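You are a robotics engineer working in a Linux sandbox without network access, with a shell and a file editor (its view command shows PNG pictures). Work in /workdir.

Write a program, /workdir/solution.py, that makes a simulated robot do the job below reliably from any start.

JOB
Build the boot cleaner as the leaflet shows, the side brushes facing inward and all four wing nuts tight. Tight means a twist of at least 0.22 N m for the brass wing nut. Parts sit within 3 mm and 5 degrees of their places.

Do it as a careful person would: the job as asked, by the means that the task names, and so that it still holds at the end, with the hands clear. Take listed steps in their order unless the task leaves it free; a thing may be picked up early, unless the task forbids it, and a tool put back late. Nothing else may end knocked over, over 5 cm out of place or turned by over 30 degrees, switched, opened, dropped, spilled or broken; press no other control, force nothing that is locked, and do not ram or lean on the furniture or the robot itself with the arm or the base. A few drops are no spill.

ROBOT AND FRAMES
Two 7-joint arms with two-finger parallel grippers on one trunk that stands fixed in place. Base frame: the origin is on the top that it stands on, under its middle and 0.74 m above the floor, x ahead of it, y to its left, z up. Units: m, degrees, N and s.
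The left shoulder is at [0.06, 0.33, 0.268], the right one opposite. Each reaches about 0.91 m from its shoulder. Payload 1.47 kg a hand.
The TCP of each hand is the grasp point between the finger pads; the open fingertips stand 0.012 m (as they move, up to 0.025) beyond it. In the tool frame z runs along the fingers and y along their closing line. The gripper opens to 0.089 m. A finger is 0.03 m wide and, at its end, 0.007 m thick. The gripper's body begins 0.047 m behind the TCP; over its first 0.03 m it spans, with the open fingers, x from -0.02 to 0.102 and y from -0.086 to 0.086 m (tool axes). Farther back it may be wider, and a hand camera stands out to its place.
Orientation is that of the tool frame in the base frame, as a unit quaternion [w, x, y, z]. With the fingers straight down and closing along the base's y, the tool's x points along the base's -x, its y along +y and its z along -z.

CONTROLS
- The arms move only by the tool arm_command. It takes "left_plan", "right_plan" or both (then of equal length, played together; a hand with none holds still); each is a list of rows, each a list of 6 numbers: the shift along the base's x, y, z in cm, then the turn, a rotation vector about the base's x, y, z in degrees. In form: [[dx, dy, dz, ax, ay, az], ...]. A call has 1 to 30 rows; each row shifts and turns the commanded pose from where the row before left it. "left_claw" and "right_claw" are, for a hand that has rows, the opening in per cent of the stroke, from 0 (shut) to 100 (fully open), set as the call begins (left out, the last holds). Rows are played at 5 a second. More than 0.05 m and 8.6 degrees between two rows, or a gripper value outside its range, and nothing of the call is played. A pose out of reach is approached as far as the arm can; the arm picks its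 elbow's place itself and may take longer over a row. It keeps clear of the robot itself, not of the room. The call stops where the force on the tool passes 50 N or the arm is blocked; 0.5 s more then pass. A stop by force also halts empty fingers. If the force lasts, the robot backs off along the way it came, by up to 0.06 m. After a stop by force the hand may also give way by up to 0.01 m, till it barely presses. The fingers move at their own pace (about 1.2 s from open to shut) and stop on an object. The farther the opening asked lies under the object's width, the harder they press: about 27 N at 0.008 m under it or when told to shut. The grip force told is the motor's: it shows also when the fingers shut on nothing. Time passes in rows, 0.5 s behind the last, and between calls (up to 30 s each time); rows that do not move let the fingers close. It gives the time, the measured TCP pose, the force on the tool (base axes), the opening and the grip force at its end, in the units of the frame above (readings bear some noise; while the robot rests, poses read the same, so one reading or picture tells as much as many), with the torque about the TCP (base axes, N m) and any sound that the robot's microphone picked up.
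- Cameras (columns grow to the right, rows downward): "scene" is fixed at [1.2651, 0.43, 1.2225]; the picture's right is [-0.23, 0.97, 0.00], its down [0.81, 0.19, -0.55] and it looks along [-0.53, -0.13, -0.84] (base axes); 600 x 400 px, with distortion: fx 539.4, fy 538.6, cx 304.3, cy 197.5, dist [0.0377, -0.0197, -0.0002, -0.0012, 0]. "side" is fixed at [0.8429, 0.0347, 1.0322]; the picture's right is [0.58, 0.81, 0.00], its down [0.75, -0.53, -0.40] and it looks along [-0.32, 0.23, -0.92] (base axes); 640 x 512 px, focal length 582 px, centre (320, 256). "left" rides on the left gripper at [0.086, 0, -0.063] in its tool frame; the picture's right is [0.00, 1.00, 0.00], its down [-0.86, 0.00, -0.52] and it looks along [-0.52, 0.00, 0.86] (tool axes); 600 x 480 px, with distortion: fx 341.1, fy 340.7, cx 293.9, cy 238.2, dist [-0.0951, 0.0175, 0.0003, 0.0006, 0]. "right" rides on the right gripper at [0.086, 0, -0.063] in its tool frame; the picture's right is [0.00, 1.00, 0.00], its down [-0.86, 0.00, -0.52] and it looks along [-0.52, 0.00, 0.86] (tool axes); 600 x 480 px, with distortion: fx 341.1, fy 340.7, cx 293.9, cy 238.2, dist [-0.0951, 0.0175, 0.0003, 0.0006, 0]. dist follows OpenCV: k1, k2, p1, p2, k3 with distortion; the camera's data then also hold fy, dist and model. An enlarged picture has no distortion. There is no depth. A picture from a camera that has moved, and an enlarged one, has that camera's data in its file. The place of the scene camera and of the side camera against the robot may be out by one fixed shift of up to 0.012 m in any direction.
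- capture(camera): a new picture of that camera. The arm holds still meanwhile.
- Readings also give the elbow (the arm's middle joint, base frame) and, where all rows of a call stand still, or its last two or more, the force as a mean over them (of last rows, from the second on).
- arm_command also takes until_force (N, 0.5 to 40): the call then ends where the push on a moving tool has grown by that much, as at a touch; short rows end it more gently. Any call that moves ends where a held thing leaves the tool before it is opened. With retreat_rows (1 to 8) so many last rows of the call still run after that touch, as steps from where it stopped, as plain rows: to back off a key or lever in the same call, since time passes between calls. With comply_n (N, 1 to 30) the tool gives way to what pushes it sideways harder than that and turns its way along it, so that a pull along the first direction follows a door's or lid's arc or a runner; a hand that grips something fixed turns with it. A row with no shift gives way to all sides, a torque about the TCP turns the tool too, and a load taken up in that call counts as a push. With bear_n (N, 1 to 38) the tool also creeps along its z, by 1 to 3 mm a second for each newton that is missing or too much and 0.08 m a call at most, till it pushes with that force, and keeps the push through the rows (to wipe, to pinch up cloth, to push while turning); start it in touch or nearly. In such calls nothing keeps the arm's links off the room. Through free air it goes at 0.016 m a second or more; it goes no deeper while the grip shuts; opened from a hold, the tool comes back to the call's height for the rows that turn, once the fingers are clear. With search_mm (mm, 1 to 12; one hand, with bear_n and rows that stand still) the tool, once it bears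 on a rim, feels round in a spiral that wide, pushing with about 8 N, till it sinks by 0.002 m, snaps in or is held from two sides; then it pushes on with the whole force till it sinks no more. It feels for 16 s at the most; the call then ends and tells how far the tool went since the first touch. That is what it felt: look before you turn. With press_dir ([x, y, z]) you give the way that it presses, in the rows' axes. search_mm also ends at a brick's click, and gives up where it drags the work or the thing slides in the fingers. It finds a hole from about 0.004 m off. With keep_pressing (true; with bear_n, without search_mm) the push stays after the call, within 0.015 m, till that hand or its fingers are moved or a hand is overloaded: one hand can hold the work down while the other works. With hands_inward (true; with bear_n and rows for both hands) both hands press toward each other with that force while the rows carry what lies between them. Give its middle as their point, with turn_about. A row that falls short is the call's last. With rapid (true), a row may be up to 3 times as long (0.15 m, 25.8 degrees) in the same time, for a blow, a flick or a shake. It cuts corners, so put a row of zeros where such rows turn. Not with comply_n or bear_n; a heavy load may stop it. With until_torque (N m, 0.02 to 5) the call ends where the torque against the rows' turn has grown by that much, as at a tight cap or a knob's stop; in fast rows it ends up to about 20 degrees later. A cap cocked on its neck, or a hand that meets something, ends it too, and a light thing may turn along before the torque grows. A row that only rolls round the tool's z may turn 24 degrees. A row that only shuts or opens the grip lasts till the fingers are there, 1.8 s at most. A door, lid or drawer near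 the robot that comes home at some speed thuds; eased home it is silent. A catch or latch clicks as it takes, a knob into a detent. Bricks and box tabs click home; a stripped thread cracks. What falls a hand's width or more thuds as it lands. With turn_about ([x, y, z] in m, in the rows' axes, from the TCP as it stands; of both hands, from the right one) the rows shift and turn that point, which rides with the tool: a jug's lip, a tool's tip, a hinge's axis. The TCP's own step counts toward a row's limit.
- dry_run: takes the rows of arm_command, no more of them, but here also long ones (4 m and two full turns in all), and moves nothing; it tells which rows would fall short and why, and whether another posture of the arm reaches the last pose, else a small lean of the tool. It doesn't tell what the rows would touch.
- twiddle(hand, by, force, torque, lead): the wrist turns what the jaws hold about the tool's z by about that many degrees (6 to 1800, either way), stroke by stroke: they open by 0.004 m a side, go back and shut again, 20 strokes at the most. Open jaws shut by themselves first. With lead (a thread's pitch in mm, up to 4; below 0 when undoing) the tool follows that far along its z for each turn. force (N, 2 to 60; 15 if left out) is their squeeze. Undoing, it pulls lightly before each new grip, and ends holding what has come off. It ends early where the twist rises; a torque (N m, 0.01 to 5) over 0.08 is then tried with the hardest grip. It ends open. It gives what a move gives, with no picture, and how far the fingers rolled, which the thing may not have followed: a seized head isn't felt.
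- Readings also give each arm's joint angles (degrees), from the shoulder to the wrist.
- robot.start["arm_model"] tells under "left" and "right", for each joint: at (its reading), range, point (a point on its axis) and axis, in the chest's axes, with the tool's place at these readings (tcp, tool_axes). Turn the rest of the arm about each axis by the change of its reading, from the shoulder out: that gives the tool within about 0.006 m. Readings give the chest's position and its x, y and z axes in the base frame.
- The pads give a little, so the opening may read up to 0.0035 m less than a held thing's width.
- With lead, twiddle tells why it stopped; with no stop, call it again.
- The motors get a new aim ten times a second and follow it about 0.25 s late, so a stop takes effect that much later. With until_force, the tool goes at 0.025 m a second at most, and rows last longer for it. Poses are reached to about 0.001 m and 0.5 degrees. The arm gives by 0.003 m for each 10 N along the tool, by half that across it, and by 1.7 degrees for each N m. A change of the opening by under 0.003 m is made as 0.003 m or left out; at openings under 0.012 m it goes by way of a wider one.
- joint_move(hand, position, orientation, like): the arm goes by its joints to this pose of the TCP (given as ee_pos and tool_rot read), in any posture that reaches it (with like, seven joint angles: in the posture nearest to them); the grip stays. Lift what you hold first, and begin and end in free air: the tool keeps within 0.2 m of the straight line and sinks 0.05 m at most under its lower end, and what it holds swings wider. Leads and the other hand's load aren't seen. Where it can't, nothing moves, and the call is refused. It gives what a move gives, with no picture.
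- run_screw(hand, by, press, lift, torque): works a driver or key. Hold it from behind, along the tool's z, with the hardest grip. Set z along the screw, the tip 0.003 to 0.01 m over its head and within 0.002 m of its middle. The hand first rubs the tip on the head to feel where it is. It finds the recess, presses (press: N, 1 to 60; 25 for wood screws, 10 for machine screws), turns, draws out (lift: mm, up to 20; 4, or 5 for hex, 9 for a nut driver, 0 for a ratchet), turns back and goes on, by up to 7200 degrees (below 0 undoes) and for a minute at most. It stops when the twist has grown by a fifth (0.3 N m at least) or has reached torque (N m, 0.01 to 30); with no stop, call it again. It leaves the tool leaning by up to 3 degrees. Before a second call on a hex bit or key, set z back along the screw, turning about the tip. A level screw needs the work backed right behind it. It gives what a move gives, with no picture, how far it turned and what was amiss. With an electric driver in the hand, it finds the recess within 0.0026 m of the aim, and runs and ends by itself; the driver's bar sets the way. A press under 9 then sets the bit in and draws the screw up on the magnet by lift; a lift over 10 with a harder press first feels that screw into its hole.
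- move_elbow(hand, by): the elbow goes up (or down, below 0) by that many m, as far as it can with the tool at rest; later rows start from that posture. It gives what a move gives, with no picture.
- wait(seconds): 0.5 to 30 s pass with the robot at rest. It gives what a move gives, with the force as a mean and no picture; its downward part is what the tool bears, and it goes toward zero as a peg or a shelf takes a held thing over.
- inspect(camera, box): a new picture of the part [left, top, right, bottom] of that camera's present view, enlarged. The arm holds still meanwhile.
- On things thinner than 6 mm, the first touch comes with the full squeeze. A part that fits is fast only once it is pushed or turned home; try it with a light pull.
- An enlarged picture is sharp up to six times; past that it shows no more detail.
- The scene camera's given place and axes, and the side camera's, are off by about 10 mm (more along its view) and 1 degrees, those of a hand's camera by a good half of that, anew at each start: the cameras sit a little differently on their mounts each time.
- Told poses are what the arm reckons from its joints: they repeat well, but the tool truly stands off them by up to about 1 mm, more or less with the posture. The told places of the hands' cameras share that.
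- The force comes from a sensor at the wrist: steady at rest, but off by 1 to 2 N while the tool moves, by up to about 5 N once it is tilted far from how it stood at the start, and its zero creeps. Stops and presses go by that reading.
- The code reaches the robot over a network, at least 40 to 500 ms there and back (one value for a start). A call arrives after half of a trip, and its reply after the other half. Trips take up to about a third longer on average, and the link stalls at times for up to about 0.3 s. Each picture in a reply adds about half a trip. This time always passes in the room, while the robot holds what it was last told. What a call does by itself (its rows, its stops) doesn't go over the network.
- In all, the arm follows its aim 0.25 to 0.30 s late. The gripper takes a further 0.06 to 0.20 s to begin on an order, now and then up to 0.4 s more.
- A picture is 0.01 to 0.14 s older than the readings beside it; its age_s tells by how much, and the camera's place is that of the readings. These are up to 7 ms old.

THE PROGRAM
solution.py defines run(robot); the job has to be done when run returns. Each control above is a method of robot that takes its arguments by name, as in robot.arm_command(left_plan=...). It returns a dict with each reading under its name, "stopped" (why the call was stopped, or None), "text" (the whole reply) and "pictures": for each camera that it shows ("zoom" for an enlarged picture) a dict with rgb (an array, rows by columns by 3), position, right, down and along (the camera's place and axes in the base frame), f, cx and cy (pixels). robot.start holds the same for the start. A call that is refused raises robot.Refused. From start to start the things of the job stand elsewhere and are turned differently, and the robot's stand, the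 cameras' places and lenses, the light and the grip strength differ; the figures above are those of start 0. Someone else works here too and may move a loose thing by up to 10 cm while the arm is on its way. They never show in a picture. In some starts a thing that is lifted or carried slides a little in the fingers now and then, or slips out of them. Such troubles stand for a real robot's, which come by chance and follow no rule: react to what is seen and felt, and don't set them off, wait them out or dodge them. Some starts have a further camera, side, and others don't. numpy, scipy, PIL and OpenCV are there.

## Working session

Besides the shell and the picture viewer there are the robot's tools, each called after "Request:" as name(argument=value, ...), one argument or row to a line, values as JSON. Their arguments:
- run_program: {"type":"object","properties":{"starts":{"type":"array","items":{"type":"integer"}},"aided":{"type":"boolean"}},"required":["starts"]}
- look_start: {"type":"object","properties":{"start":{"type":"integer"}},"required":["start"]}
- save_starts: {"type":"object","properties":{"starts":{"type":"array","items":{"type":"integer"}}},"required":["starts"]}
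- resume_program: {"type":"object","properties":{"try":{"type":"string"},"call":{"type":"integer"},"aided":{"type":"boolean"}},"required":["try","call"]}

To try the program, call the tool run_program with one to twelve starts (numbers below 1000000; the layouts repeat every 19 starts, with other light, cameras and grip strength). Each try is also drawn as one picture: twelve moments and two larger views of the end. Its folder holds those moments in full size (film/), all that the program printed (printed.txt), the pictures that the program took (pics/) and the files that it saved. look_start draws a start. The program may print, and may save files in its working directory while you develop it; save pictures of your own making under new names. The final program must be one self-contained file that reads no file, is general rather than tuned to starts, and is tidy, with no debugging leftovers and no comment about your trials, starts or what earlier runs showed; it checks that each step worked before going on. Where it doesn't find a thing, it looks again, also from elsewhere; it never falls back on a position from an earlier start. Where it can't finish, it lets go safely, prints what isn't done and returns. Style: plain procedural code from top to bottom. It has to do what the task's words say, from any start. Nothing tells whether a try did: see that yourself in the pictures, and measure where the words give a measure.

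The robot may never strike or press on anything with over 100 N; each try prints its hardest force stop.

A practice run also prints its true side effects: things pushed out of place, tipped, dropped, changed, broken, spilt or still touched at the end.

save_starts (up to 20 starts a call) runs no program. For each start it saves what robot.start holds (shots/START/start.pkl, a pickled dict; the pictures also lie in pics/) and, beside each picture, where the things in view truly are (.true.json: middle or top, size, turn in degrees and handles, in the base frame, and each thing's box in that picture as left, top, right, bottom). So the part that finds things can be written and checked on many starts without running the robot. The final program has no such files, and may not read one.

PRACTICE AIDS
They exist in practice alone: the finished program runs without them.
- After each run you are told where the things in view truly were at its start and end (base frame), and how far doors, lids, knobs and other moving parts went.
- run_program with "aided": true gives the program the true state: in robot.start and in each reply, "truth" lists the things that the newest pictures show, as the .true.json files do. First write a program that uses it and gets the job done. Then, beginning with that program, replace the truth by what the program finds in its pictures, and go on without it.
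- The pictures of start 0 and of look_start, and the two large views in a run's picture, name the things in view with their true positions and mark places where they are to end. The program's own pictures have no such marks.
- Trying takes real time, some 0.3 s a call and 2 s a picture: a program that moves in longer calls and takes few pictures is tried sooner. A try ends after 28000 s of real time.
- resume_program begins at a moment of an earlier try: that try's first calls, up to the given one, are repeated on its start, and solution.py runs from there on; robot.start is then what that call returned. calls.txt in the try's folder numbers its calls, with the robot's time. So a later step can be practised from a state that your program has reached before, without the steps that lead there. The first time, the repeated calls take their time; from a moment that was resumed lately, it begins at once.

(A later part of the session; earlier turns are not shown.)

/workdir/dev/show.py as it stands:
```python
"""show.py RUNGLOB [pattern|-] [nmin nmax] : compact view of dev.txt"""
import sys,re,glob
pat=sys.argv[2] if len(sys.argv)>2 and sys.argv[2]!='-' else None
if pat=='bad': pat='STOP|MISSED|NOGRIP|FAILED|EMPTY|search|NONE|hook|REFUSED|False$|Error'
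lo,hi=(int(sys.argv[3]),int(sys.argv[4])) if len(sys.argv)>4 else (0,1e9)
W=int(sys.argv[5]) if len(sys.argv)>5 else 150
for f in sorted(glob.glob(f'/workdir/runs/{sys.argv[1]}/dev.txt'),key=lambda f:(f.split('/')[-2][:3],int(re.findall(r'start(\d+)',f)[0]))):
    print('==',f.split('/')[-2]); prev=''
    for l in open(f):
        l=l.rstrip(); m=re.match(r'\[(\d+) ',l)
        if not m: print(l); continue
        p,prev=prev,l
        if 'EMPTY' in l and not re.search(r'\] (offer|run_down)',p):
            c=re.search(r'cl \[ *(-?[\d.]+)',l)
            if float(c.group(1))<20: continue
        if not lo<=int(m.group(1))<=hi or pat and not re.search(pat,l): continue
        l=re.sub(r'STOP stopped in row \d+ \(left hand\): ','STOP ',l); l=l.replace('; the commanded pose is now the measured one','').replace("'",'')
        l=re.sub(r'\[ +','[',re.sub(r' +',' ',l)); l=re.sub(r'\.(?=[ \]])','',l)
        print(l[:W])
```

```bash
cd /workdir && cat src/g_plan.py
```

```text
# ---------------------------------------------------------------- where the arm can go

def arm_at(angles):
    """Points and directions of the joint axes, and the tool's pose, at these joint angles."""
    arm, pose, points, axes = S["arm"], S["chest"], [], []
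    for point, axis, turn in zip(arm["point"], arm["axis"], angles - arm["at"]):
        points.append(apply(pose, point))
        axes.append(pose[:3, :3] @ axis)
        rotation = spin(axis * turn)
        pose = pose @ frame(point - rotation @ point, rotation)
    return np.array(points), np.array(axes), pose @ frame(arm["tcp"], arm["tool_axes"].T)


def stretch(pose):
    """How far the upper arm leans out for a pose, elbow up; 180 where a joint's limit is near or the wrist isn't clear."""
    wrist, moving = wrap(swing_and_yaw(pose)[1] - azimuth(pose)), [0, 1, 3, 4, 5, 6]
    angles = np.array([-azimuth(pose), 10, 0, 95, 0, 75, wrist])
    for _ in range(16):
        points, axes, now = arm_at(angles)
        error = np.r_[pose[:3, 3] - now[:3, 3], 0.3 * np.radians(spin_of(pose @ inverse(now)))]
        if np.linalg.norm(error) < 0.001:
            links = np.vstack([np.linspace(points[3], points[4], 9), points[6], apply(pose, -0.245 * UP)])
            skin = (links[:, None] + 0.05 * BALL).reshape(-1, 3)
            fine = np.all(np.abs([angles[4], angles[6], wrist]) < [140, 160, 160]) and 42 < angles[3] < 170
            return angles[1] if fine and 18 < angles[5] < 165 and clearance(skin, S["wide heights"]) > 0 else 180
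        slopes = np.c_[np.cross(axes, now[:3, 3] - points), 0.3 * axes][moving]
        step = np.degrees(np.linalg.solve(slopes @ slopes.T + 1e-4 * np.eye(6), slopes @ error))
        angles[moving] += step * min(1, 25 / np.abs(step).max())
    return 180


def reachable(pose, most=62):
    """Whether the arm gets there with its upper part steep enough to pass over the leaflet's stand."""
    return stretch(pose) < most


def cells(points):
    """Columns and rows in the height maps, which lie along the plate's axes with a cell to the millimetre."""
    return apply(inverse(S["plate"]), points)[..., :2] * 1000 + 700


def read_map(chart, points):
    columns, rows = np.clip(cells(points).round().astype(int), 0, 1399).T
    return chart[rows, columns]


def clearance(points, heights):
    return (points[:, 2] - read_map(heights, points)).min()


def map_heights(but=None):
    """Charts how high things stand, and how much free board there is round each place."""
    heights = np.zeros((1400, 1400), np.float32)
    pieces = [apply(S["plate"], piece["corners"]) for piece in FURNITURE]
    pieces += [RING * radius + [x, y, 0.2] for x, y, radius in ((0, 0, 0.045), (*S["shoulder"][:2], 0.075))]
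    for kind, pose in known(but):
        pieces += [apply(pose, piece["corners"]) for piece in KINDS[kind]["solids"]]
    for corners in sorted(pieces, key=lambda corners: corners[:, 2].max()):
        fill(heights, cells(corners), float(corners[:, 2].max()))
    S["props"] = morphed(heights, cv2.MORPH_ERODE, 7)
    leaflet = np.s_[830:1100, 450:970]
    heights[leaflet] = np.maximum(heights[leaflet], np.minimum(np.arange(270)[:, None] * 0.002, 0.29))
    S["heights"], S["wide heights"] = morphed(heights, cv2.MORPH_DILATE, 3), morphed(heights, cv2.MORPH_DILATE, 17)
    S["room"] = cv2.distanceTransform((np.abs(heights - BOARD_Z) < 0.002).astype(np.uint8), cv2.DIST_L2, 3) / 1000


@functools.lru_cache(None)
def hand_cloud(millimetres):
    """Points that fill the hand at an opening."""
    return np.vstack([box[:3] + list(itertools.product(*[np.linspace(-half, half, int(half / 0.004) + 2) for half in box[3:]]))
                      for box in hand_boxes(millimetres / 1000)])


def hand_gap(pose, width):
    return clearance(apply(pose, hand_cloud(round(1000 * width))), S["heights"])


def reach_of(pose):
    return np.hypot(*(pose[:2, 3] - S["shoulder"][:2]))


def bulk(held, width):
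    """Points of the hand and of what it holds."""
    pieces = [apply(held["pose"], piece["edges"][::2, :3]) for piece in KINDS[held["kind"]]["solids"]] if held else []
    return np.vstack([hand_cloud(round(1000 * width)), *pieces])


def aloft(pose, held=None):
    """The pose lifted till the hand and what it holds pass over the studs; drawn in a little if far out."""
    inward = toward(azimuth(pose)) * np.clip(reach_of(pose) - 0.68, 0, 0.03)
    return frame(UP * (0.158 - apply(pose, bulk(held, 0.05))[:, 2].min()) - inward) @ pose


def workable(pose, held=None):
    return reachable(pose, 69) and reachable(aloft(pose, held), 66)


# ---------------------------------------------------------------- choosing grips and places

def tilt_of(pose):
    return 180 - lean_of(pose)


def open_seats(kind):
    taken = [part["seat"] for part in S["fitted"] if part["kind"] == kind]
    return [seat for seat in STEPS[kind] if seat not in taken]


def seat_pose(seat):
    return S["plate"] @ flat(np.array(seat[:3]) / 1000, seat[3])


def seat_for(held):
    """The seat and the tool pose that put a held part in its place, or None if this grip won't do."""
    kind = held["kind"]
    if not held["proper"]:
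        return None
    for seat in sorted(open_seats(kind), key=lambda seat: (abs(seat[0]), np.linalg.norm((seat_pose(seat) - held["tool"])[:3, 3]))):
        plans = []
        for turn in HANDLING[kind]["turns"]:
            goal = seat_pose(seat) @ flat((0, 0, 0), turn) @ inverse(held["pose"])
            if kind == "wing nut":
                if tilt_of(goal) > 10 or np.linalg.norm(held["pose"][:3, 3] - UP * 0.033) > 0.009:
                    return None
                goal = frame((0, 0, 0), fingers_down(azimuth(goal) + 90))
                goal[:3, 3] = seat_pose(seat)[:3, 3] - apply(goal, held["pose"][:3, 3])
                return {"cost": 0, "seat": seat, "tool": goal, "drop": 0}
            if tilt_of(goal) > 62:
                return None
            drop = max(0, 0.001 - hand_gap(goal, held["width"] + 0.007))
            cost = 8 * (drop / HANDLING[kind]["drop"]) ** 2 + abs(wrap(swing_and_yaw(goal)[1] - azimuth(goal))) / 100
            plans.append({"cost": cost, "seat": seat, "tool": raised(goal, drop), "drop": drop})
        for plan in sorted(plans, key=lambda plan: plan["cost"]):
            if plan["drop"] <= HANDLING[kind]["drop"] and workable(plan["tool"], held):
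                return plan
    return None


def spare_at(hand):
    """How far the fingers open to let go: only a little where one of them lies under the part."""
    return 0.014 if abs(hand[2, 1]) < 0.45 else 0.006


def rightings(held):
    """The turns in which a held part, let go on the board, comes to stand or at least nearer to it; the best first."""
    kind, lay, turns = held["kind"], lean_of(held["tool"] @ held["pose"]), []
    if kind in SMALL and not held["proper"]:
        return []
    for lean, side in itertools.product(HANDLING[kind]["leans"], (1, -1)):
        turn = spin(side * lean * (held["pose"][1, :3] if kind in SMALL else X))
        hand = laid(kind, turn, np.zeros(3), 0) @ inverse(held["pose"])
        if ((lean == 0 or lean < lay - 20) and tilt_of(hand) < (50 if lean < 12 else 70)
                and apply(hand, hand_cloud(round(1000 * (held["width"] + spare_at(hand)))))[:, 2].min() > -0.002 * (kind not in SMALL)):
            turns.append(turn)
    return turns


def free_place(held, turn, drop):
    """A tool pose that sets a held part, so turned, on a free and handy part of the board."""
    kind = held["kind"]
    spots = apply(S["plate"], [[u, v, 0] for u in np.arange(-0.36, 0.37, 0.02) for v in np.arange(-0.16, 0.09, 0.02)])
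    reach = np.hypot(*(spots - S["shoulder"])[:, :2].T)
    merits = (np.minimum(read_map(S["room"], spots), 0.055) - 0.3 * np.maximum(np.abs(reach - 0.53) - 0.1, 0)
              - 0.02 * np.linalg.norm(spots - tool()[:3, 3], axis=1))
    outline = np.vstack([piece["edges"][::3, :3] for piece in KINDS[kind]["solids"]])
    lying_nut = kind == "wing nut" and lean_of(turn) > 45
    for margin, spot in itertools.product((0.024, 0.014), spots[np.argsort(-merits)[:80]]):
        parts = [laid(kind, spin(UP * yaw) @ turn, spot, BOARD_Z) for yaw in range(0, 360, 15)]
        facing = [heading(part[:3, 2]) if lying_nut else swing_and_yaw(part @ inverse(held["pose"]))[1] for part in parts]
        for number in np.argsort(np.abs(wrap(np.array(facing) - azimuth(parts[0])))):
            if read_map(S["room"], apply(parts[number], outline)).min() > margin:
                goal = parts[number] @ inverse(held["pose"])
                lift = max(0, -hand_gap(goal, held["width"] + spare_at(goal)))
                if lift <= drop and workable(raised(goal, lift), held):
                    return raised(goal, lift)
    return None


def grip_choices(kind, pose):
    """Ways of holding the hand to a part, the plainest first: cost, yaw, pitch, roll, shift."""
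    if kind == "sleeve" and lean_of(pose) < 45:
        yaws = [(heading(S["plate"][:3, 0]) + turn, 0) for turn in range(0, 360, 15)]
    else:
        along = heading(pose[:3, 1]) + 90 if kind == "wing nut" else heading(pose[:3, 2 * (kind == "sleeve")])
        yaws = [(along + turn, 90 - abs(turn % 180 - 90)) for turn in range(0, 360, 15 if kind in SMALL else 180)]
    rolls = (0,) if kind in SMALL else (0, 8, -8, 14, -14, 17, -17, 23, -23)
    choices = itertools.product(yaws, (0, 15, -15, 30, -30, 45, -45), rolls, HANDLING[kind]["shifts"])
    return sorted((abs(pitch) / 4 + abs(roll) + abs(shift) / 3 + min(askew, 105 - askew) / 3 * (askew > 0)
                   + (wrap(yaw - azimuth(pose)) / 80) ** 2, yaw, pitch, roll, shift / 1000)
                  for (yaw, askew), pitch, roll, shift in choices)


def grip_on(kind, pose, yaw, pitch, roll, shift):
    """The grip with the hand so turned and as deep as there is room for; None if it would not hold."""
    handling, middle = HANDLING[kind], middle_of(kind, pose)
    turn = spin(toward(yaw) * roll) @ fingers_down(yaw, pitch)
    flip = 180 * (kind in REVERSIBLE and pose[:3, 2] @ turn[:, 2] > 0)
    pose = pose @ frame(KINDS[kind]["middle"], spin(Y * flip)) @ frame(-KINDS[kind]["middle"])
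    points = apply(pose, np.vstack([piece["edges"][:, :3] for piece in KINDS[kind]["solids"]]))
    across, closing = points @ turn[:, 1], np.abs(turn[:, 1] @ pose[:3, :3])
    width = np.ptp(across)
    if width > 0.07:
        return None
    proper = closing[2] < 0.1 if kind == "sleeve" else closing[1] > (0.97 if kind == "wing nut" else 0.995)
    usual = proper and lean_of(pose) < 45
    spot = apply(pose, np.array(handling["point"]) / 1000) if usual or proper and kind in SMALL else middle
    tips = apply(frame((0, 0, 0), turn), [[x, y, 0] for x in (-0.015, 0.015) for y in (-width / 2, width / 2)])
    depth = (handling["depth"] / 1000 if usual else 0.014) + tips[:, 2].min()
    hand = frame(spot + toward(yaw) * shift + turn[:, 2] * (depth / -turn[2, 2] - tip_length(width)), turn)
    hand[:3, 3] += turn[:, 1] * ((across.min() + across.max()) / 2 - hand[:3, 3] @ turn[:, 1])
    options = []
    for extra, spare in ((0, 0.014), (3, 0.008), (30, 0.004)):
        lift = max(0, 0.002 - hand_gap(hand, width + spare) + tip_length(width) - tip_length(width + spare))
        options.append((extra + 1500 * lift, lift, spare))
    cost, lift, spare = min(options)
    hand = raised(hand, lift)
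    local = apply(inverse(hand), points)
    padded = local[(np.abs(local[:, 0]) < 0.0125) & (local[:, 2] < tip_length(width) - 0.002), 1]
    if len(padded) < 4 or np.ptp(padded) < 0.6 * width:
        return None
    bare = max(0, max(padded.min() - local[:, 1].min(), local[:, 1].max() - padded.max()) - 0.001 - abs(roll) / 4000)
    hand = hand @ frame(Y * (padded.min() + padded.max()) / 2 * (bare == 0))
    return {"kind": kind, "cost": cost + 12000 * bare, "tool": hand, "pose": inverse(hand) @ pose, "width": np.ptp(padded),
            "opening": width + spare, "proper": proper and bare < 0.001}


def squared(held):
    """The pose of a part in the hand once the pads have turned it flat against them and centred it."""
    pose, kind = held["pose"], held["kind"]
    middle, turn = middle_of(kind, pose), np.zeros(3)
    if kind == "sleeve":
        turn = np.cross(Y, pose[:3, 2]) * pose[1, 2] * held["proper"]
    elif held["proper"] or kind != "wing nut":
        number = 1 if held["proper"] else 1 + np.argmax(
            np.abs(pose[1, 1:3]) - 30 * np.abs(np.ptp(KINDS[kind]["corners"], axis=0)[1:] - held["width"]))
        turn = np.cross(pose[:3, number], Y) * np.sign(pose[1, number])
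        turn *= np.arcsin(min(np.linalg.norm(turn), 1)) / (np.linalg.norm(turn) + 1e-9)
    return frame(middle * [1, 0, 1], spin(np.degrees(turn))) @ frame(-middle) @ pose


def choose_grip(kind, pose):
    """The best grip: one that leads straight to the seat, else one that rights the part, else one that fetches it."""
    map_heights()
    best, least, lying = None, 500, lean_of(pose) > 45
    floor = 60 * (lying and kind != "sleeve")
    for cost, *choice in grip_choices(kind, pose):
        if cost + floor >= least:
            break
        held = grip_on(kind, pose, *choice)
        if not held:
            continue
        cost += held["cost"] + 40 * sum(np.linalg.norm((other - held["tool"]) * [1, 1, 1, 25]) < 0.25 for other in S["misses"])
        if cost + (floor if held["proper"] else 60) >= least or not workable(held["tool"]):
            continue
        plan, turns = seat_for(held), rightings(dict(held, pose=squared(held))) if lying else []
        cost += 5 * max(0, stretch(held["tool"]) - 58)
        cost += plan["cost"] if plan else 60 + lean_of(turns[0]) / 3 if turns else 200
        if cost < least:
            best, least = held, cost
    return best


def view_of(point, aside=0):
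    """A pose from which the camera looks down on a point, or on it from one side."""
    for turn, back, tilt in itertools.product((aside, -aside), (0.06, 0.03, 0.09, 0, 0.12, -0.03, 0.16), (20, 10, 30, 0, 40)):
        yaw = azimuth(frame(point)) + turn
        pose = frame([*(point - (back - 0.07 * bool(aside)) * toward(yaw))[:2], 0.19], fingers_down(yaw, tilt - 20 * bool(aside)))
        if reachable(pose):
            return pose
    return None
```

```bash
cd /workdir && cat src/h_handle.py src/i_nuts.py
```

```text
# ---------------------------------------------------------------- looking round

# Places to look from when a part is missing: u, v and height, then the hand's yaw and tilt against the plate.
LOOKOUTS = ([(u, -0.06, 0.28, -90, 20) for u in (-0.27, 0, 0.26)] + [(u, 0.02, 0.24, -45, 20) for u in (0.28, 0.05, -0.2)]
            + [(u, -0.1, 0.22, -90, 25) for u in (-0.36, -0.18, 0, 0.18)] + [(u, 0, 0.22, 45, 0) for u in (0.25, 0, -0.25)])


def capture(camera="left"):
    return prepared(call("capture", camera=camera)["pictures"][camera])


def look():
    return add_evidence(capture())


def over_plate(u, v, z, yaw, tilt=0):
    return frame([*apply(S["plate"], [u, v, 0])[:2], z], fingers_down(heading(S["plate"][:3, 0]) + yaw, tilt))


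def capture_from(pose):
    glide(pose)
    raise_elbow()
    return capture()


def find_plate():
    """Finds the base plate with the hand's camera, starting where the room's camera shows it."""
    S["plate"] = spot_plate(capture("scene"))
    views = [over_plate(0, -0.03, 0.36, 90)] if S["plate"] is not None else []
    views += [frame([*(S["shoulder"] + 0.45 * toward(yaw))[:2], 0.38], fingers_down(yaw, 25)) for yaw in (0, -30, 30, -60)]
    for view in views:
        picture = capture_from(view)
        S["plate"] = spot_plate(picture)
        if S["plate"] is not None:
            return picture
    return None


def calibrate():
    """Measures the plate and the camera's mount from several sides, and notes the parts that lie round."""
    for height in (0.2, 0.23):
        first = find_plate()
        if first is None:
            return False
        close = [capture_from(over_plate(0, 0, height, yaw)) for yaw in (90, 0, -90)]
        wide = [capture_from(over_plate(u, -0.04, 0.3, -90, 20)) for u in (0.26, 0, -0.27)]
        S["plate"], share = fit_edges([first, *close, *wide], "plate", S["plate"], S["plate"], [30, 30, 1, 0, 0, 3],
                                      [25, 14, 8, 4, 3, 2, 2, 1.5, 1, 1, 0.7], mount_give=[10, 10, 10, 1.5, 1.5, 1.5])
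        if share > 0.25:
            S["wood"] = wood_tone(wide[1])
            for picture in wide:
                take_stock(add_evidence(picture))
            return True
        S["mount"] = np.zeros(6)
        glide(at_height(tool(), 0.36))
    return False


def search(kind, near):
    """Looks round a place, then over the whole bench, for a missing part; returns it if it lies loose."""
    S["searches"] += 1
    before = [middle_of(kind, part["pose"]) for part in loose(kind)]
    views = [over_plate(u, v, z, yaw + (0, 30, -30)[S["searches"] % 3], tilt) for u, v, z, yaw, tilt in LOOKOUTS]
    views = [view_of(near), view_of(near, 70)] + sorted(views, key=lambda view: np.linalg.norm(view[:2, 3] - near[:2]))
    for view in views:
        if view is not None and reachable(view) and travel(view, width=STROKE):
            take_stock(look(), kind)
            if not missing(kind):
                return next((part for part in loose(kind) if not count_near(before, middle_of(kind, part["pose"]))), None)
    S["doubts"] = []
    return None


# ---------------------------------------------------------------- carrying

def travel(goal, held=None, width=None):
    """Takes the hand to a pose: up, across over whatever stands between, and down."""
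    points = bulk(held, max(opening(), width or 0))
    start, over = aloft(tool(), held), aloft(goal, held)
    heights = np.maximum(S["wide heights"], 0.05)
    way = between(start, over, np.linspace(0, 1, 40), S["reply"]["left_joint angles"][6])
    level = max(pose[2, 3] - clearance(apply(pose, points), heights) for pose in way) + (0.03 if held else 0.02)
    if tool()[2, 3] < level - 0.005 and not glide(at_height(start, level), gently=bool(held)):
        return False
    if not glide(at_height(over, max(level, goal[2, 3])), width, gently=bool(held)):
        return False
    raise_elbow()
    return lower(goal, held)


def lower(goal, held=None, force=6):
    """Goes down to a pose, briskly through free air and by feel near things; tells whether nothing was met."""
    margin = (0.025 if held else 0.012) - clearance(apply(goal, bulk(held, opening())), S["wide heights"])
    free = raised(goal, max(margin, 0))
    if tool()[2, 3] > free[2, 3] + 0.003 or margin <= 0:
        if not glide(free):
            return False
    return margin <= 0 or glide(goal, until_force=force)


def settle(goal):
    """Trims the tool's place sideways till the readings agree with a pose."""
    for _ in range(3):
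        error = (goal - tool())[:2, 3]
        if np.linalg.norm(error) < 0.0004:
            return
        glide(frame([*(-0.25 * error), 0]) @ goal)


def sink(goal, force, slow=3, rock=0.0):
    """Goes straight down toward a pose, the last rows slow, till the tool is held up; returns how far above it stays."""
    for _ in range(6):
        height = (tool() - goal)[2, 3]
        lifts = np.cumsum([0] + ([max(0.002, height / 29)] * 29 if rock else [0.002] * slow + [0.04] * 9))
        way = [frame(goal[:3, 3] + UP * lift, spin(rock * toward(90 * n) * (lift > 0)) @ goal[:3, :3])
               for n, lift in enumerate(lifts[lifts < max(height - 0.0005, 1e-6)][::-1])]
        rows = rows_through([tool() if rock else raised(goal, height)] + way)
        if not call("arm_command", left_plan=rows, until_force=force)["stopped"] or (tool() - goal)[2, 3] > height - 0.001:
            break
    return tool()[2, 3] - goal[2, 3]


def squeezing():
    return S["reply"]["left_gripper_force"] > 8 and opening() > 0.003


def still_held(held):
    """Looks at the part in the hand and corrects where it sits; tells whether it is still there."""
    if squeezing() and held["proper"]:
        held["pose"] = in_hand(add_evidence(capture(), 0.11), held)
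    return squeezing()


def above_grip(held):
    """The pose over a grip from which the part is looked at once more."""
    lowest = apply(held["tool"], hand_cloud(round(1000 * held["opening"])))[:, 2].min()
    top = apply(held["tool"] @ held["pose"], KINDS[held["kind"]]["corners"])[:, 2].max()
    return raised(held["tool"], max(0.066, top + 0.02) - lowest)


def approach(part):
    """Finds a part afresh from above, then from close by; returns it, and its grip with the hand over it."""
    kind, middle = part["kind"], middle_of(part["kind"], part["pose"])
    view = view_of(middle)
    if view is None:
        doubt(part)
    if view is None or not travel(view, width=STROKE):
        return None, None
    views = [look()]
    take_stock(views[0], kind)
    part = min(loose(kind), key=lambda other: np.linalg.norm(middle_of(kind, other["pose"]) - middle), default=None)
    if not part or np.linalg.norm((middle_of(kind, part["pose"]) - middle)[:2]) > 0.04:
        return None, None
    while True:
        held = choose_grip(kind, part["pose"])
        stand = above_grip(held) if held else view_of(middle, 70)
        if stand is None or not held and len(views) > 1:
            doubt(part)
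            return None, None
        near = len(views) > 1 and np.linalg.norm((stand - tool()) * [1, 1, 1, 15]) < 0.3
        if not (glide(stand, held["opening"], until_force=15) if near else travel(stand, width=held and held["opening"])):
            return part, None
        if near or len(views) > 2:
            return part, held
        views.append(look())
        pose = located(views, part)
        if pose is None:
            doubt(part)
            return None, None
        part["pose"] = pose


def take(part, held):
    """Goes down, closes the fingers on a part and lifts it; tells whether it came along."""
    lower(held["tool"])
    if tool()[2, 3] < held["tool"][2, 3] + 0.003:
        grip(held["width"] - 0.009)
        if not held["proper"]:
            grip(opening() - 0.009 if squeezing() else 0.004)
        if squeezing():
            held["proper"] &= abs(opening() - held["width"]) < 0.004
            held.update(tool=tool(), pose=inverse(tool()) @ held["tool"] @ held["pose"], width=opening())
            held["pose"] = squared(held)
            if glide(above_grip(held), until_force=20) and squeezing():
                forget(part)
                return True
            if squeezing():
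                sink(held["tool"], 4)
        else:
            doubt(part)
        grip(held["opening"])
    S["misses"].append(held["tool"])
    glide(above_grip(held))
    return False


def put_down(held):
    """Sets a held part on a free part of the board, upright or nearer to it if the grip allows; returns the part."""
    kind = held["kind"]
    turns = [(turn, 0.004) for turn in rightings(held)] + [((held["tool"] @ held["pose"])[:3, :3], 0.012)]
    places = (free_place(held, turn, drop) for turn, drop in turns)
    place = next((place for place in places if place is not None), held["tool"])
    for _ in range(2):
        if squeezing() and travel(raised(place, 0.035), held):
            break
    if not squeezing():
        return None
    sink(at_height(tool(), place[2, 3] - 0.008), 3, slow=10)
    part = {"kind": kind, "pose": tool() @ held["pose"]}
    glide(raised(tool(), 0.0007 + 0.007 * abs(tool()[2, 1])))
    grip(held["width"] + spare_at(tool()))
    if abs(tool()[2, 1]) > 0.45:
        glide(tool() @ frame(-0.04 * UP))
    glide(raised(tool(), 0.05), gently=True)
    S["loose"].append(part)
    map_heights()
    return part


# ---------------------------------------------------------------- putting parts in their seats

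def offer(held):
    """Lowers a held part onto its pins or studs; returns the plan that got it there, or None."""
    kind, lead = held["kind"], HANDLING[held["kind"]]["lead"]
    shifts = [0 * X, 0 * X] + [0.0016 * toward(yaw) for yaw in (0, 180, 90, 270)]
    for _ in range(9):
        plan, before = shifts and squeezing() and seat_for(held), held["pose"]
        if not plan:
            break
        ready = frame(shifts[0]) @ raised(plan["tool"], lead - plan["drop"] + 0.005)
        if not travel(raised(ready, 0.025), held) or not still_held(held) or held["pose"] is not before:
            continue
        if lower(ready, held):
            settle(ready)
        goal = frame(shifts.pop(0)) @ raised(plan["tool"], -0.003)
        left = sink(goal, 4) - 0.003 + plan["drop"]
        if squeezing() and left < lead - (0.0015 if kind == "wing nut" else 0.005):
            if kind != "wing nut" and left - plan["drop"] > 0.001:
                sink(goal, 15, rock=1.0)
            return plan
        glide(raised(tool(), 0.01))
    return None


def fit(held):
    """Puts a held part in its seat or, failing that, down on the board; returns the part if it lies loose again."""
    kind, plan = held["kind"], offer(held)
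    if not plan:
        return put_down(held) if squeezing() else None
    if kind == "wing nut":
        run_down(held, plan)
    grip(held["width"] + (0.014 if kind == "wing nut" else 0.007))
    glide(aloft(tool()))
    glide(tool(), 0.06)
    check_seat(look(), kind, plan["seat"], felt=True)
    return None


def fill_seats(kind):
    """Fills every open seat of a kind, looking for parts that have gone astray; tells whether it did."""
    part, tried, place, searches = None, [], S["plate"][:3, 3], 0
    for _ in range(12 + 5 * len(STEPS[kind])):
        if missing(kind) and not part:
            part = search(kind, place)
            searches += missing(kind)
        if not open_seats(kind) or searches > 3 and not loose(kind):
            break
        part = part or min(loose(kind), default=None, key=lambda other: (
            count_near(tried, middle_of(kind, other["pose"])), np.linalg.norm((other["pose"] - S["plate"])[:3, 3])))
        if not part:
            continue
        place = middle_of(kind, part["pose"])
        part, held = approach(part)
        if held and take(part, held):
            part = fit(held)
            place = tool()[:3, 3]
        else:
            tried.append(place)
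            part = None
    return not open_seats(kind)


def carry_out(kind):
    """One step of the leaflet, with a look at its parts in their seats before the next; tells whether it is done."""
    if not fill_seats(kind):
        return False
    travel(over_plate(0, -0.03, 0.26, -90, 20), width=STROKE)
    picture = look()
    for part in [part for part in S["fitted"] if part["kind"] == kind and in_sight(picture, part)]:
        S["fitted"] = [other for other in S["fitted"] if other is not part]
        check_seat(picture, kind, part["seat"], felt=True)
    return fill_seats(kind)


# ---------------------------------------------------------------- screwing the nuts on

def stroke(axis, z, angle, width, **options):
    """Sets the fingers, then rolls the hand about a stud while it moves over the stud and to a height."""
    count = int(abs(angle) / 23.5) + 1
    shift = 100 * (np.array([*axis[:2], z]) - tool()[:3, 3]) / count
    rows = [[0.0] * 6] * 3 + [[*shift.tolist(), 0.0, 0.0, angle / count]] * count
    return call("arm_command", left_plan=rows, left_claw=claw(width), **options)["stopped"]


def run_down(held, plan):
    """Spins a nut that rests on its stud down onto the rail, half a turn at a time."""
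    stud, width = seat_pose(plan["seat"])[:3, 3], held["width"]
    about, first = (stud - tool()[:3, 3]) * [1, 1, 0], swing_and_yaw(tool())[1]
    stopped = call("arm_command", left_plan=[[0.0, 0.0, 0.0, 0.0, 0.0, -7.5]] * 24, bear_n=4, until_torque=0.2,
                   turn_about=about.tolist())["stopped"]
    z, lowest, stops = tool()[2, 3], plan["tool"][2, 3] - 0.002, 0
    for _ in range(36):
        back = 90 + wrap(first - swing_and_yaw(tool())[1] - 90)
        stroke(stud, z, back, width - 0.009 if stopped else width + 0.014)
        z = max(z - 0.000625 * (not stopped), lowest)
        stopped = stroke(stud, z, -180, width - 0.009, until_torque=0.15)
        stops += bool(stopped)
        if stopped and z < lowest + 0.007 or stops > 3 or not squeezing():
            return


def twist():
    return S["reply"]["left_moment"][2]


def tighten(nut):
    """Takes a nut across its boss, where the wings can't slip, and turns it tight; tells whether it is."""
    stud = nut["pose"][:3, 3]
    yaw = azimuth(nut["pose"]) + (heading(nut["pose"][:3, 1]) - azimuth(nut["pose"]) + 50) % 180 - 50
    goal = frame(stud + UP * (0.004 + tip_length(0.017)), fingers_down(yaw))
    travel(raised(goal, 0.025), width=0.03)
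    settle(raised(goal, 0.025))
    if sink(goal, 5) > 0.003:
        glide(raised(tool(), 0.04))
        return False
    idle = twist()
    grip(0.007)
    call("arm_command", left_plan=[[0.0, 0.0, 0.0, 0.0, 0.0, -3.0]] * 30, until_torque=0.25)
    for _ in range(12):
        if twist() - idle > 0.4 or not squeezing():
            break
        call("arm_command", left_plan=[[0.0, 0.0, 0.0, 0.0, 0.0, -3.0]] * 2)
    tight = squeezing() and twist() - idle > 0.3
    nut["pose"] = flat(stud, swing_and_yaw(tool())[1] + 90)
    grip(0.03)
    glide(raised(tool(), 0.04))
    return tight


# ---------------------------------------------------------------- the job

def build():
    """Works through the leaflet; returns what is left undone."""
    if not calibrate():
        return "everything: the base plate was not found"
    for kind in STEPS:
        if not carry_out(kind):
            return f"{len(open_seats(kind))} x {kind} and the steps after it"
    slack = [nut for nut in S["fitted"] if nut["kind"] == "wing nut"]
    for _ in range(4):
        slack = [nut for nut in slack if not tighten(nut)]
    return f"{len(slack)} x tightening a wing nut" if slack else None


def run(robot):
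    start = robot.start
    arm = {name: np.array(value, float) for name, value in start["arm_model"]["left"].items()}
    chest = frame(start["chest position"], np.array(start["chest axes"]).T)
    S.update(robot=robot, reply=start, arm=arm, chest=chest, shoulder=apply(chest, arm["point"][0]),
             mount=np.zeros(6), fitted=[], loose=[], doubts=[], misses=[], searches=-1)
    park_right_arm()
    glide(at_height(tool(), 0.38))
    undone = build()
    glide(at_height(tool(), 0.3))
    print(f"Not done: {undone}." if undone else "The boot cleaner is built and its wing nuts are tight.")
```

```bash
cd /workdir && cat dev/hooks.py dev/ed.py; python dev/show.py '018_*' bad
```

```text
# ======== DEV HOOKS
import pickle as _pk, sys as _sys, copy as _cp, traceback as _tb, time as _tm
_L = {"pics": [], "ev": [], "n": 0, "truth": []}
_f = open("dev.txt", "w")
np.set_printoptions(precision=1, suppress=True, linewidth=200)
def _log(*a):
    print(f"[{_L['n']} {S['reply']['time_s']:.0f}]", *a, file=_f); _f.flush()
def _uv(p): return apply(inverse(S["plate"]), p) * 1e3 if S.get("plate") is not None else p * 1e3
def _stack(): 
    f = _sys._getframe(2); o = []
    while f:
        if f.f_code.co_name not in ("w", "run", "build", "carry_out", "_run", "call", "<listcomp>") and "S" in f.f_globals: o.append(f.f_code.co_name)
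        f = f.f_back
    return o
_call = call
def call(control, **a):
    _L["n"] += 1
    try: r = _call(control, **a)
    except Exception as e:
        _log("REFUSED", control, str(e)[:200], _stack()); raise
    if r.get("stopped"):
        t = r["stopped"]; t = "touch" if "as much as was asked" in t else "torque" if "torque grew" in t else "STOP " + t[:110]
        _log("   ", t, _stack()[:3], _uv(tool()[:3, 3]), "F", S["reply"]["left_ft_force"], "M", S["reply"]["left_moment"][2])
    if _stack()[:1] == ["tighten"]: _log("    turn", f"yaw {swing_and_yaw(tool())[1]:.1f} M {S['reply']['left_moment'][2]} o {opening()} G {S['reply']['left_gripper_force']}", r["text"][:300].replace("\n"," ") if r.get("stopped") else "")
    if control == "capture":
        _L["truth"] = r.get("truth") or []
        _L["pics"].append(dict(n=_L["n"], cam=a["camera"], stack=_stack(), tool=tool(), opening=opening(), truth=_L["truth"], q=S["reply"]["left_joint angles"],
            S=_cp.deepcopy({k: S.get(k) for k in ("mount", "plate", "wood", "loose", "fitted")}), held=_cp.deepcopy(_L.get("held"))))
    return r
def _tp(t):
    n=t['name']; c=np.array(t['centre']); y=t['yaw']
    return {'spacer sleeve':'sleeve','brass wing nut':'wing nut'}.get(n,n),c,y,t['tilt']
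def _err(kind, pose):
    T = [x for x in map(_tp, _L["truth"]) if x[0] == kind]
    if not T: return ""
    m = middle_of(kind, pose); _, c, y, t = min(T, key=lambda x: np.linalg.norm(x[1] - m))
    return f"err {(m-c)*1e3} yaw {(heading(pose[:3,1])-y+90)%180-90:.1f} lean {lean_of(pose):.0f}/{t}"
def _hook(name, show):
    fn = globals()[name]
    def w(*a, **k):
        if name in ("fit", "still_held"): _L["held"] = a[0]
        t0 = _tm.process_time()
        r = fn(*a, **k)
        if name == "fit": _L["held"] = None
        try:
            t = show(r, *a)
            if t is not None: _log(name, t, f"cpu{_tm.process_time()-t0:.0f}" if _tm.process_time()-t0 > 4 else "")
        except Exception as e: _log("hook", name, repr(e))
        return r
    globals()[name] = w
def _h(h): return h and f"pitch {np.degrees(np.arcsin(h['tool'][2,0])):.0f} roll {np.degrees(np.arcsin(h['tool'][2,1])):.0f} yaw {wrap(swing_and_yaw(h['tool'])[1]-azimuth(h['tool'])):.0f} w {h['width']*1e3:.1f} proper {h['proper']} at {h['pose'][:3,3]*1e3}"
def _p(p): return p and f"{p['kind']} {_uv(middle_of(p['kind'], p['pose'])).round()} lean {lean_of(p['pose']):.0f}"
def _stock(): return " ".join(f"{p['kind'][:2]}{_uv(p['pose'][:3,3])[:2].round().astype(int)}".replace(' ',',').replace(',,',',') for p in S["loose"])
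_hook("calibrate", lambda r: f"{r} {S['mount']} " + _stock())
_hook("search", lambda r, k, n: f"{k} near {_uv(n).round()} -> {_p(r)} missing {missing(k)}")
_hook("located", lambda r, pics, part: f"{part['kind']} " + (f"{_uv(middle_of(part['kind'], r))} {_err(part['kind'], r)}" if r is not None else "NONE") + f" sc {S['dbg'][1]*100} cl {np.ravel(S['dbg'][2])*100}")
_hook("approach", lambda r, part: None if r[1] else f"NOGRIP {_p(part)} -> {_p(r[0])}")
_hook("take", lambda r, part, h: f"{'ok' if r else 'MISSED'} {_p(part)} -> {_h(h)} F {S['reply']['left_gripper_force']}")
_hook("still_held", lambda r, h: f"{r} {h['pose'][:3,3]*1e3} {_err(h['kind'], tool() @ h['pose'])} o {opening()} sc {S['dbg'][1]*100}")
_hook("sink", lambda r, g, f: f"{f} left {r*1e3:.1f} at {_uv(tool()[:3,3])}")
_hook("offer", lambda r, h: r and f"{r['seat']} drop {r['drop']*1e3:.0f}" or "FAILED")
_hook("put_down", lambda r, h: f"{_p(r)} tilt {tilt_of(tool()):.0f}")
_hook("check_seat", lambda r, pic, k, s: None if _stack()[:1] == ["take_stock"] and s in open_seats(k) and S['dbg2'][0][0] < 0.05 else f"{'EMPTY' if s in open_seats(k) else 'full'} {k} {s} {_err(k, seat_pose(s))} cl {S['dbg2'][0]*100} d {S['dbg2'][1]:.2f}")
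_hook("carry_out", lambda r, k: f"{k} {r}")
_hook("run_down", lambda r, h, p: f"z {(tool()[2,3]-p['tool'][2,3])*1e3:.1f} M {twist()}")
_hook("tighten", lambda r, n: f"{r}")
_hook("stroke", lambda r, ax, z, an, *a: f"{(tool()[:3,3]-[*ax[:2],z])*1e3} z {z*1e3:.1f} o {opening()} M {twist()} F {S['reply']['left_ft_force']}" if an < 0 else None)
_run = run
_hook("lower", lambda r, g, *a: f"{r} short {(tool()-g)[:3,3]*1e3} q {S['reply']['left_joint angles']}" if _stack()[:1] == ["take"] and (abs((tool()-g)[2,3]) > 0.0015 or S['reply']['left_joint angles'][1] > 58) else None)
def run(robot):
    try: _run(robot)
    except Exception: print(_tb.format_exc()[-700:]); print(_tb.format_exc(), file=_f)
    _pk.dump(_L["pics"], open("log.pkl", "wb")); _f.close()
    print("calls", _L["n"], "time", S["reply"]["time_s"], "cpu", round(_tm.process_time()))
def ed(name,*pairs):
    import glob
    f=glob.glob(f'/workdir/src/{name}*.py')[0] if len(name)==1 else name; s=open(f).read()
    for a,b in zip(pairs[::2],pairs[1::2]):
        assert s.count(a)==1,(name,s.count(a),a[:80]); s=s.replace(a,b)
    open(f,'w').write(s)
== 018_start0
[416 575] offer FAILED
[488 749] offer FAILED
[560 916] offer FAILED
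[632 1090] offer FAILED
== 018_start1
[328 445] offer FAILED
[333 454] STOP the force on the tool passed its limit at 50 N (the readings are from after the [sink, put_down, fit] [200.9 89.2 21.1] F [0.0, 0.1, 0.
[377 511] offer FAILED
[452 665] offer FAILED
[474 699] STOP the held thing left the tool [grip, take, fill_seats] [-193.8 -126.9 22.9] F [0.0, -0.2, -0.9] M 0.02
[476 702] offer FAILED
[490 720] approach NOGRIP wing nut [-200 -119 1] lean 91 -> None
[507 745] offer FAILED
[530 784] offer FAILED
[548 814] STOP the held thing left the tool [grip, take, fill_seats] [-255.6 -121.3 22.7] F [-0.2, -0.1, -0.7] M 0.01
[550 818] offer FAILED
[561 833] approach NOGRIP wing nut [-260 -120 1] lean 91 -> None
[572 847] take MISSED wing nut [-201 -77 -0] lean 123 -> pitch 0 roll 0 yaw -26 w 40.4 proper True at [22.1 0 12.1] F 0.1
[584 863] offer FAILED
[655 1010] offer FAILED
[677 1046] offer FAILED
[747 1201] take MISSED wing nut [-202 -77 -0] lean 123 -> pitch 0 roll 0 yaw 155 w 40.4 proper True at [-15.1 0 12.1] F 0.0
[765 1233] take MISSED wing nut [-202 -77 -0] lean 123 -> pitch 0 roll 0 yaw -26 w 40.4 proper True at [22.1 -0 12.1] F 0.0
[778 1252] take MISSED wing nut [-202 -77 -0] lean 123 -> pitch 0 roll 0 yaw 154 w 40.4 proper True at [-25.1 0 12.1] F 0.0
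[790 1274] take MISSED wing nut [-201 -77 -0] lean 123 -> pitch 0 roll 0 yaw 155 w 40.4 proper True at [-15.1 0 12.1] F 0.1
[809 1309] take MISSED wing nut [-202 -77 -0] lean 123 -> pitch 0 roll 0 yaw -26 w 40.4 proper True at [22.1 0 12.1] F 0.0
[822 1330] take MISSED wing nut [-201 -77 -0] lean 123 -> pitch 0 roll 0 yaw 155 w 40.4 proper True at [-15.1 0 12.1] F 0.1
[842 1368] offer FAILED
[863 1406] offer FAILED
[867 1415] STOP the force on the tool passed its limit at 50 N (the readings are from after the [sink, put_down, fit] [-205.6 -97.5 22.2] F [0.0, -1.7
[868 1416] STOP the force on the tool passed its limit at 50 N (the readings are from after the [sink, put_down, fit] [-203.9 -97.4 20.8] F [0.1, -0.5
[869 1417] STOP the force on the tool passed its limit at 50 N (the readings are from after the [sink, put_down, fit] [-204.5 -97.9 21 ] F [0.3, -0.9,
[883 1436] offer FAILED
== 018_start4
[376 597] offer FAILED
[396 630] take MISSED wing nut [157 -140 2] lean 0 -> pitch 0 roll 0 yaw 59 w 40.4 proper True at [4 0 32.8] F 0.2
[413 658] offer FAILED
[435 703] offer FAILED
[506 870] offer FAILED
[577 1038] offer FAILED
== 018_start8
[326 536] offer FAILED
[373 619] offer FAILED
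[444 794] offer FAILED
[516 971] offer FAILED
[539 1010] offer FAILED
[611 1186] offer FAILED
== 018_start10
[79 128] located sole brush NONE sc [34.2 42.2] cl [65.6 20.2 -62.3 12.3]
[79 128] approach NOGRIP sole brush [-252 15 13] lean 0 -> None
[82 131] search sole brush near [-252 15 13] -> sole brush [-199 50 13] lean 0 missing False
[339 556] offer FAILED
[388 634] offer FAILED
[459 811] offer FAILED
[537 1001] offer FAILED
[614 1194] offer FAILED
[619 1206] STOP the arm was blocked [sink, put_down, fit] [208.4 14.4 44.9] F [-0.4, -1.6, 0.6] M 0.1
== 018_start12
[362 612] STOP the held thing left the tool [glide, take, fill_seats] [383.9 86 76.1] F [-0.2, 0.3, 0.4] M -0.07
[364 615] take MISSED top rail [392 15 4] lean 0 -> pitch 14 roll -17 yaw -74 w 25.2 proper False at [60.9 0 47.3] F 0.1
[380 645] offer FAILED
[428 727] offer FAILED
[502 906] offer FAILED
[524 947] offer FAILED
[597 1123] offer FAILED
[670 1305] offer FAILED
== 018_start13
[325 455] offer FAILED
[377 526] offer FAILED
[445 674] offer FAILED
[564 943] offer FAILED
== 018_start14
[362 481] offer FAILED
[435 638] offer FAILED
[507 793] offer FAILED
[527 827] offer FAILED
[606 994] offer FAILED
== 018_start15
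[334 485] take MISSED top rail [392 15 5] lean 0 -> pitch 14 roll -23 yaw -75 w 21.3 proper False at [60.7 0.2 47.1] F 0.1
[337 488] search top rail near [393 15 3] -> top rail [375 16 3] lean 0 missing False
[348 511] STOP the held thing left the tool [grip, take, fill_seats] [332.3 -37.1 22.5] F [-0.9, -1.1, 0.8] M -0.01
[349 513] STOP the held thing left the tool [grip, take, fill_seats] [334.4 -37.3 27.9] F [0.4, -1.1, 2.7] M -0.03
[351 516] take MISSED top rail [375 16 3] lean 0 -> pitch -0 roll 23 yaw 91 w 18.9 proper False at [66 1 28.7] F 0.2
[354 519] search top rail near [375 16 3] -> top rail [353 21 3] lean 0 missing False
[397 577] offer FAILED
[469 734] offer FAILED
[493 774] offer FAILED
[566 937] offer FAILED
[641 1102] offer FAILED
[661 1138] offer FAILED
== 018_start16
[56 90] located sole brush NONE sc [36.8 79.1] cl [56.9 40.4 -58.7 39.7]
[56 90] approach NOGRIP sole brush [189 16 13] lean 0 -> None
[60 96] search sole brush near [189 16 13] -> sole brush [157 36 13] lean 0 missing False
[375 601] offer FAILED
[443 766] offer FAILED
[514 943] offer FAILED
[535 983] offer FAILED
[607 1154] offer FAILED
== 018_start17
[304 428] offer FAILED
[383 538] offer FAILED
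[454 693] offer FAILED
[461 708] STOP the force on the tool passed its limit at 50 N (the readings are from after the [grip, put_down, fit] [229 1.7 16.3] F [0.1, -0.6, 0.9]
[478 740] STOP the held thing left the tool [grip, take, fill_seats] [222.4 -9.3 23.7] F [1.8, -0.1, 0.8] M 0.0
[480 744] offer FAILED
[500 772] offer FAILED
[578 945] offer FAILED
[647 1094] offer FAILED
== 018_start18
[167 272] take MISSED sleeve [-197 -99 17] lean 0 -> pitch 0 roll 0 yaw 0 w 22.1 proper True at [0.6 0 37.3] F 0.0
[381 626] offer FAILED
[453 800] offer FAILED
[529 981] offer FAILED
[552 1025] offer FAILED
[626 1209] offer FAILED
[630 1220] STOP the force on the tool passed its limit at 50 N (the readings are from after the [sink, put_down, fit] [245.5 -52.7 20.1] F [-1.4, 0.1,
[631 1221] STOP the force on the tool passed its limit at 50 N (the readings are from after the [sink, put_down, fit] [246.1 -52.7 20.3] F [0.0, 0.0, 
[646 1246] offer FAILED
```

```bash
cd /workdir && python dev/show.py '018_start1' - 318 336 220; python dev/show.py '018_start1' - 850 885 220; python dev/show.py '018_start18' - 615 648 220; python dev/show.py '018_start17' - 445 502 220;  python dev/show.py '018_start10' - 605 625 220; ls runs/018_start1; cat runs/018_start1/printed.txt
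```

```text
== 018_start1
[322 432] located top rail [391.8 14.2 3.5] err [-0.5 -1.1 -1 ] yaw -0.1 lean 0/0 sc [248.4 256.3] cl [94.7 73.6 90.1 82.5]
[325 440] lower True short [-0.3 0.3 -1 ] q [-30.7, 59.7, 3.0, 63.7, 12.1, 36.9, -85.4]
[328 445] take ok top rail [392 14 4] lean 0 -> pitch 14 roll -17 yaw -74 w 25.5 proper False at [61.4 0 46.1] F 24.3
[328 445] offer FAILED
[332 453] touch [sink, put_down, fit] [201.2 89 21.1] F [-0.5, -1.1, 0.3] M 0.04
[333 454] STOP the force on the tool passed its limit at 50 N (the readings are from after the [sink, put_down, fit] [200.9 89.2 21.1] F [0.0, 0.1, 0.4] M 0.02
[333 454] sink 3 left 7.6 at [200.9 89.2 21.1]
[336 458] put_down top rail [220 21 -4] lean 0 tilt 15
== 018_start1
[851 1386] put_down wing nut [-200 -100 0] lean 123 tilt 0
[859 1397] located wing nut [-201.3 -100.7 -0 ] err [-1 -0.4 0.5] yaw 0.6 lean 123/123 sc [204.8 206.6] cl [83.1 49.7 90.1 68.5]
[863 1406] take ok wing nut [-201 -101 -0] lean 123 -> pitch -0 roll -0 yaw -8 w 40.3 proper True at [-15.2 0 12.1] F 27.5
[863 1406] offer FAILED
[867 1415] STOP the force on the tool passed its limit at 50 N (the readings are from after the [sink, put_down, fit] [-205.6 -97.5 22.2] F [0.0, -1.7, 0.1] M 0.12
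[868 1416] STOP the force on the tool passed its limit at 50 N (the readings are from after the [sink, put_down, fit] [-203.9 -97.4 20.8] F [0.1, -0.5, -1.5] M 0.09
[869 1417] STOP the force on the tool passed its limit at 50 N (the readings are from after the [sink, put_down, fit] [-204.5 -97.9 21 ] F [0.3, -0.9, -1.1] M 0.09
[869 1417] sink 3 left 9.5 at [-204.5 -97.9 21 ]
[872 1421] put_down wing nut [-200 -100 3] lean 88 tilt 35
[878 1427] located wing nut [-198.9 -101.5 0.8] err [-1.7 -0.3 0.3] yaw 2.3 lean 90/90 sc [173.6 181.9] cl [81.3 44.6 80.4 48.2]
[883 1436] take ok wing nut [-199 -102 1] lean 90 -> pitch 0 roll -0 yaw 41 w 40.3 proper True at [-17.7 0 15.9] F 27.4
[883 1436] offer FAILED
== 018_start18
[620 1194] located wing nut [315.1 -151.9 0.1] err [-1.2 -0.1 0.3] yaw 0.8 lean 90/90 sc [188.4 187.4] cl [79.9 48.2 82.2 59.1]
[623 1202] lower True short [-0.9 0.5 -2.5] q [-2.7, 56.7, -13.0, 68.7, 20.1, 42.0, -22.4]
[626 1209] take ok wing nut [315 -152 0] lean 90 -> pitch 15 roll -0 yaw -11 w 20.4 proper False at [3.4 10.6 21.6] F 28.0
[626 1209] offer FAILED
[630 1220] STOP the force on the tool passed its limit at 50 N (the readings are from after the [sink, put_down, fit] [245.5 -52.7 20.1] F [-1.4, 0.1, 3.3] M 0.03
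[631 1221] STOP the force on the tool passed its limit at 50 N (the readings are from after the [sink, put_down, fit] [246.1 -52.7 20.3] F [0.0, 0.0, 0.9] M 0.02
[631 1221] sink 3 left 8.2 at [246.1 -52.7 20.3]
[634 1226] put_down wing nut [242 -60 0] lean 90 tilt 15
[641 1236] located wing nut [241.1 -60.6 0.1] err [-1.2 -0.4 0.3] yaw 0.9 lean 90/90 sc [156.5 166.3] cl [78.6 38.2 81.1 38.5]
[646 1246] take ok wing nut [241 -61 0] lean 90 -> pitch 0 roll -0 yaw 7 w 40.5 proper True at [-18.8 0 19.3] F 27.3
[646 1246] offer FAILED
== 018_start17
[448 682] located wing nut [122.4 -211.8 -8 ] err [-1.3 0.3 1.2] yaw -0.9 lean 91/90 sc [168.7 190.2] cl [88.8 48.2 91.2 52 ]
[451 687] lower True short [-1.4 0.5 -3.6] q [1.3, 54.4, 0.3, 69.4, -0.1, 56.2, -50.9]
[454 693] take ok wing nut [122 -212 -8] lean 91 -> pitch 0 roll 0 yaw -51 w 16.8 proper False at [-14.1 -7.6 15.1] F 27.6
[454 693] offer FAILED
[459 706] sink 3 left 8.2 at [229.9 1.4 16.8]
[461 708] STOP the force on the tool passed its limit at 50 N (the readings are from after the [grip, put_down, fit] [229 1.7 16.3] F [0.1, -0.6, 0.9] M 0.0
[462 711] put_down wing nut [224 -1 2] lean 91 tilt 0
[469 719] located wing nut [218.3 -8.2 0.1] err [-1.2 0.1 -0.7] yaw -0.6 lean 89/90 sc [138.8 180.1] cl [77 45.2 85.1 53.9]
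[473 727] located wing nut [218.8 -8.4 0.7] err [-0.7 0.3 -0.1] yaw -0.1 lean 88/90 sc [119.5 178.3] cl [71.9 43.3 84.1 52.2 89.8 49 ]
[478 740] STOP the held thing left the tool [grip, take, fill_seats] [222.4 -9.3 23.7] F [1.8, -0.1, 0.8] M 0.0
[480 744] take ok wing nut [219 -8 1] lean 88 -> pitch 1 roll 0 yaw -9 w 26.0 proper False at [-15 -0.1 23.9] F 28.5
[480 744] offer FAILED
[484 752] touch [sink, put_down, fit] [223.6 -1.2 24.7] F [0.0, -0.4, 0.7] M -0.01
[485 753] touch [sink, put_down, fit] [223.6 -1.2 24.7] F [-0.1, -0.5, 0.5] M -0.01
[485 753] sink 3 left 8.2 at [223.6 -1.2 24.7]
[488 757] put_down wing nut [220 0 1] lean 88 tilt 1
[495 764] located wing nut [223.4 -3.6 0.1] err [-0.8 -1 0.3] yaw 1.8 lean 90/90 sc [168.4 175.6] cl [76.9 43.7 79.3 46.6]
[500 772] take ok wing nut [223 -4 0] lean 90 -> pitch 1 roll 0 yaw -11 w 40.4 proper True at [-18.6 -0 17.8] F 27.0
[500 772] offer FAILED
== 018_start10
[606 1173] located wing nut [302.4 -137.3 0.7] err [0.3 -1.3 0.3] yaw 0.9 lean 90/90 sc [176.1 178.1] cl [83.7 41.1 80.4 42.2 90.3 53.7]
[612 1189] lower True short [-2 0.3 -3.2] q [-14.2, 61.1, 10.9, 65.2, -40.4, 32.1, -127.5]
[614 1194] take ok wing nut [302 -137 1] lean 90 -> pitch -30 roll -0 yaw -156 w 40.5 proper True at [-14.4 -0 31 ] F 18.6
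[614 1194] offer FAILED
[619 1206] STOP the arm was blocked [sink, put_down, fit] [208.4 14.4 44.9] F [-0.4, -1.6, 0.6] M 0.1
[620 1208] touch [sink, put_down, fit] [209.2 14.4 25.6] F [-0.5, -1.9, 1.8] M 0.11
[621 1210] touch [sink, put_down, fit] [209.1 14.4 25.6] F [-0.5, -1.7, 1.3] M 0.09
[621 1210] sink 3 left 8.5 at [209.1 14.4 25.6]
[624 1215] put_down wing nut [201 0 5] lean 11 tilt 49
calls.txt
dev.txt
film
film.png
log.pkl
pics
printed.txt
solution.py
The boot cleaner is built and its wing nuts are tight.
calls 987 time 1634.5 cpu 125
```

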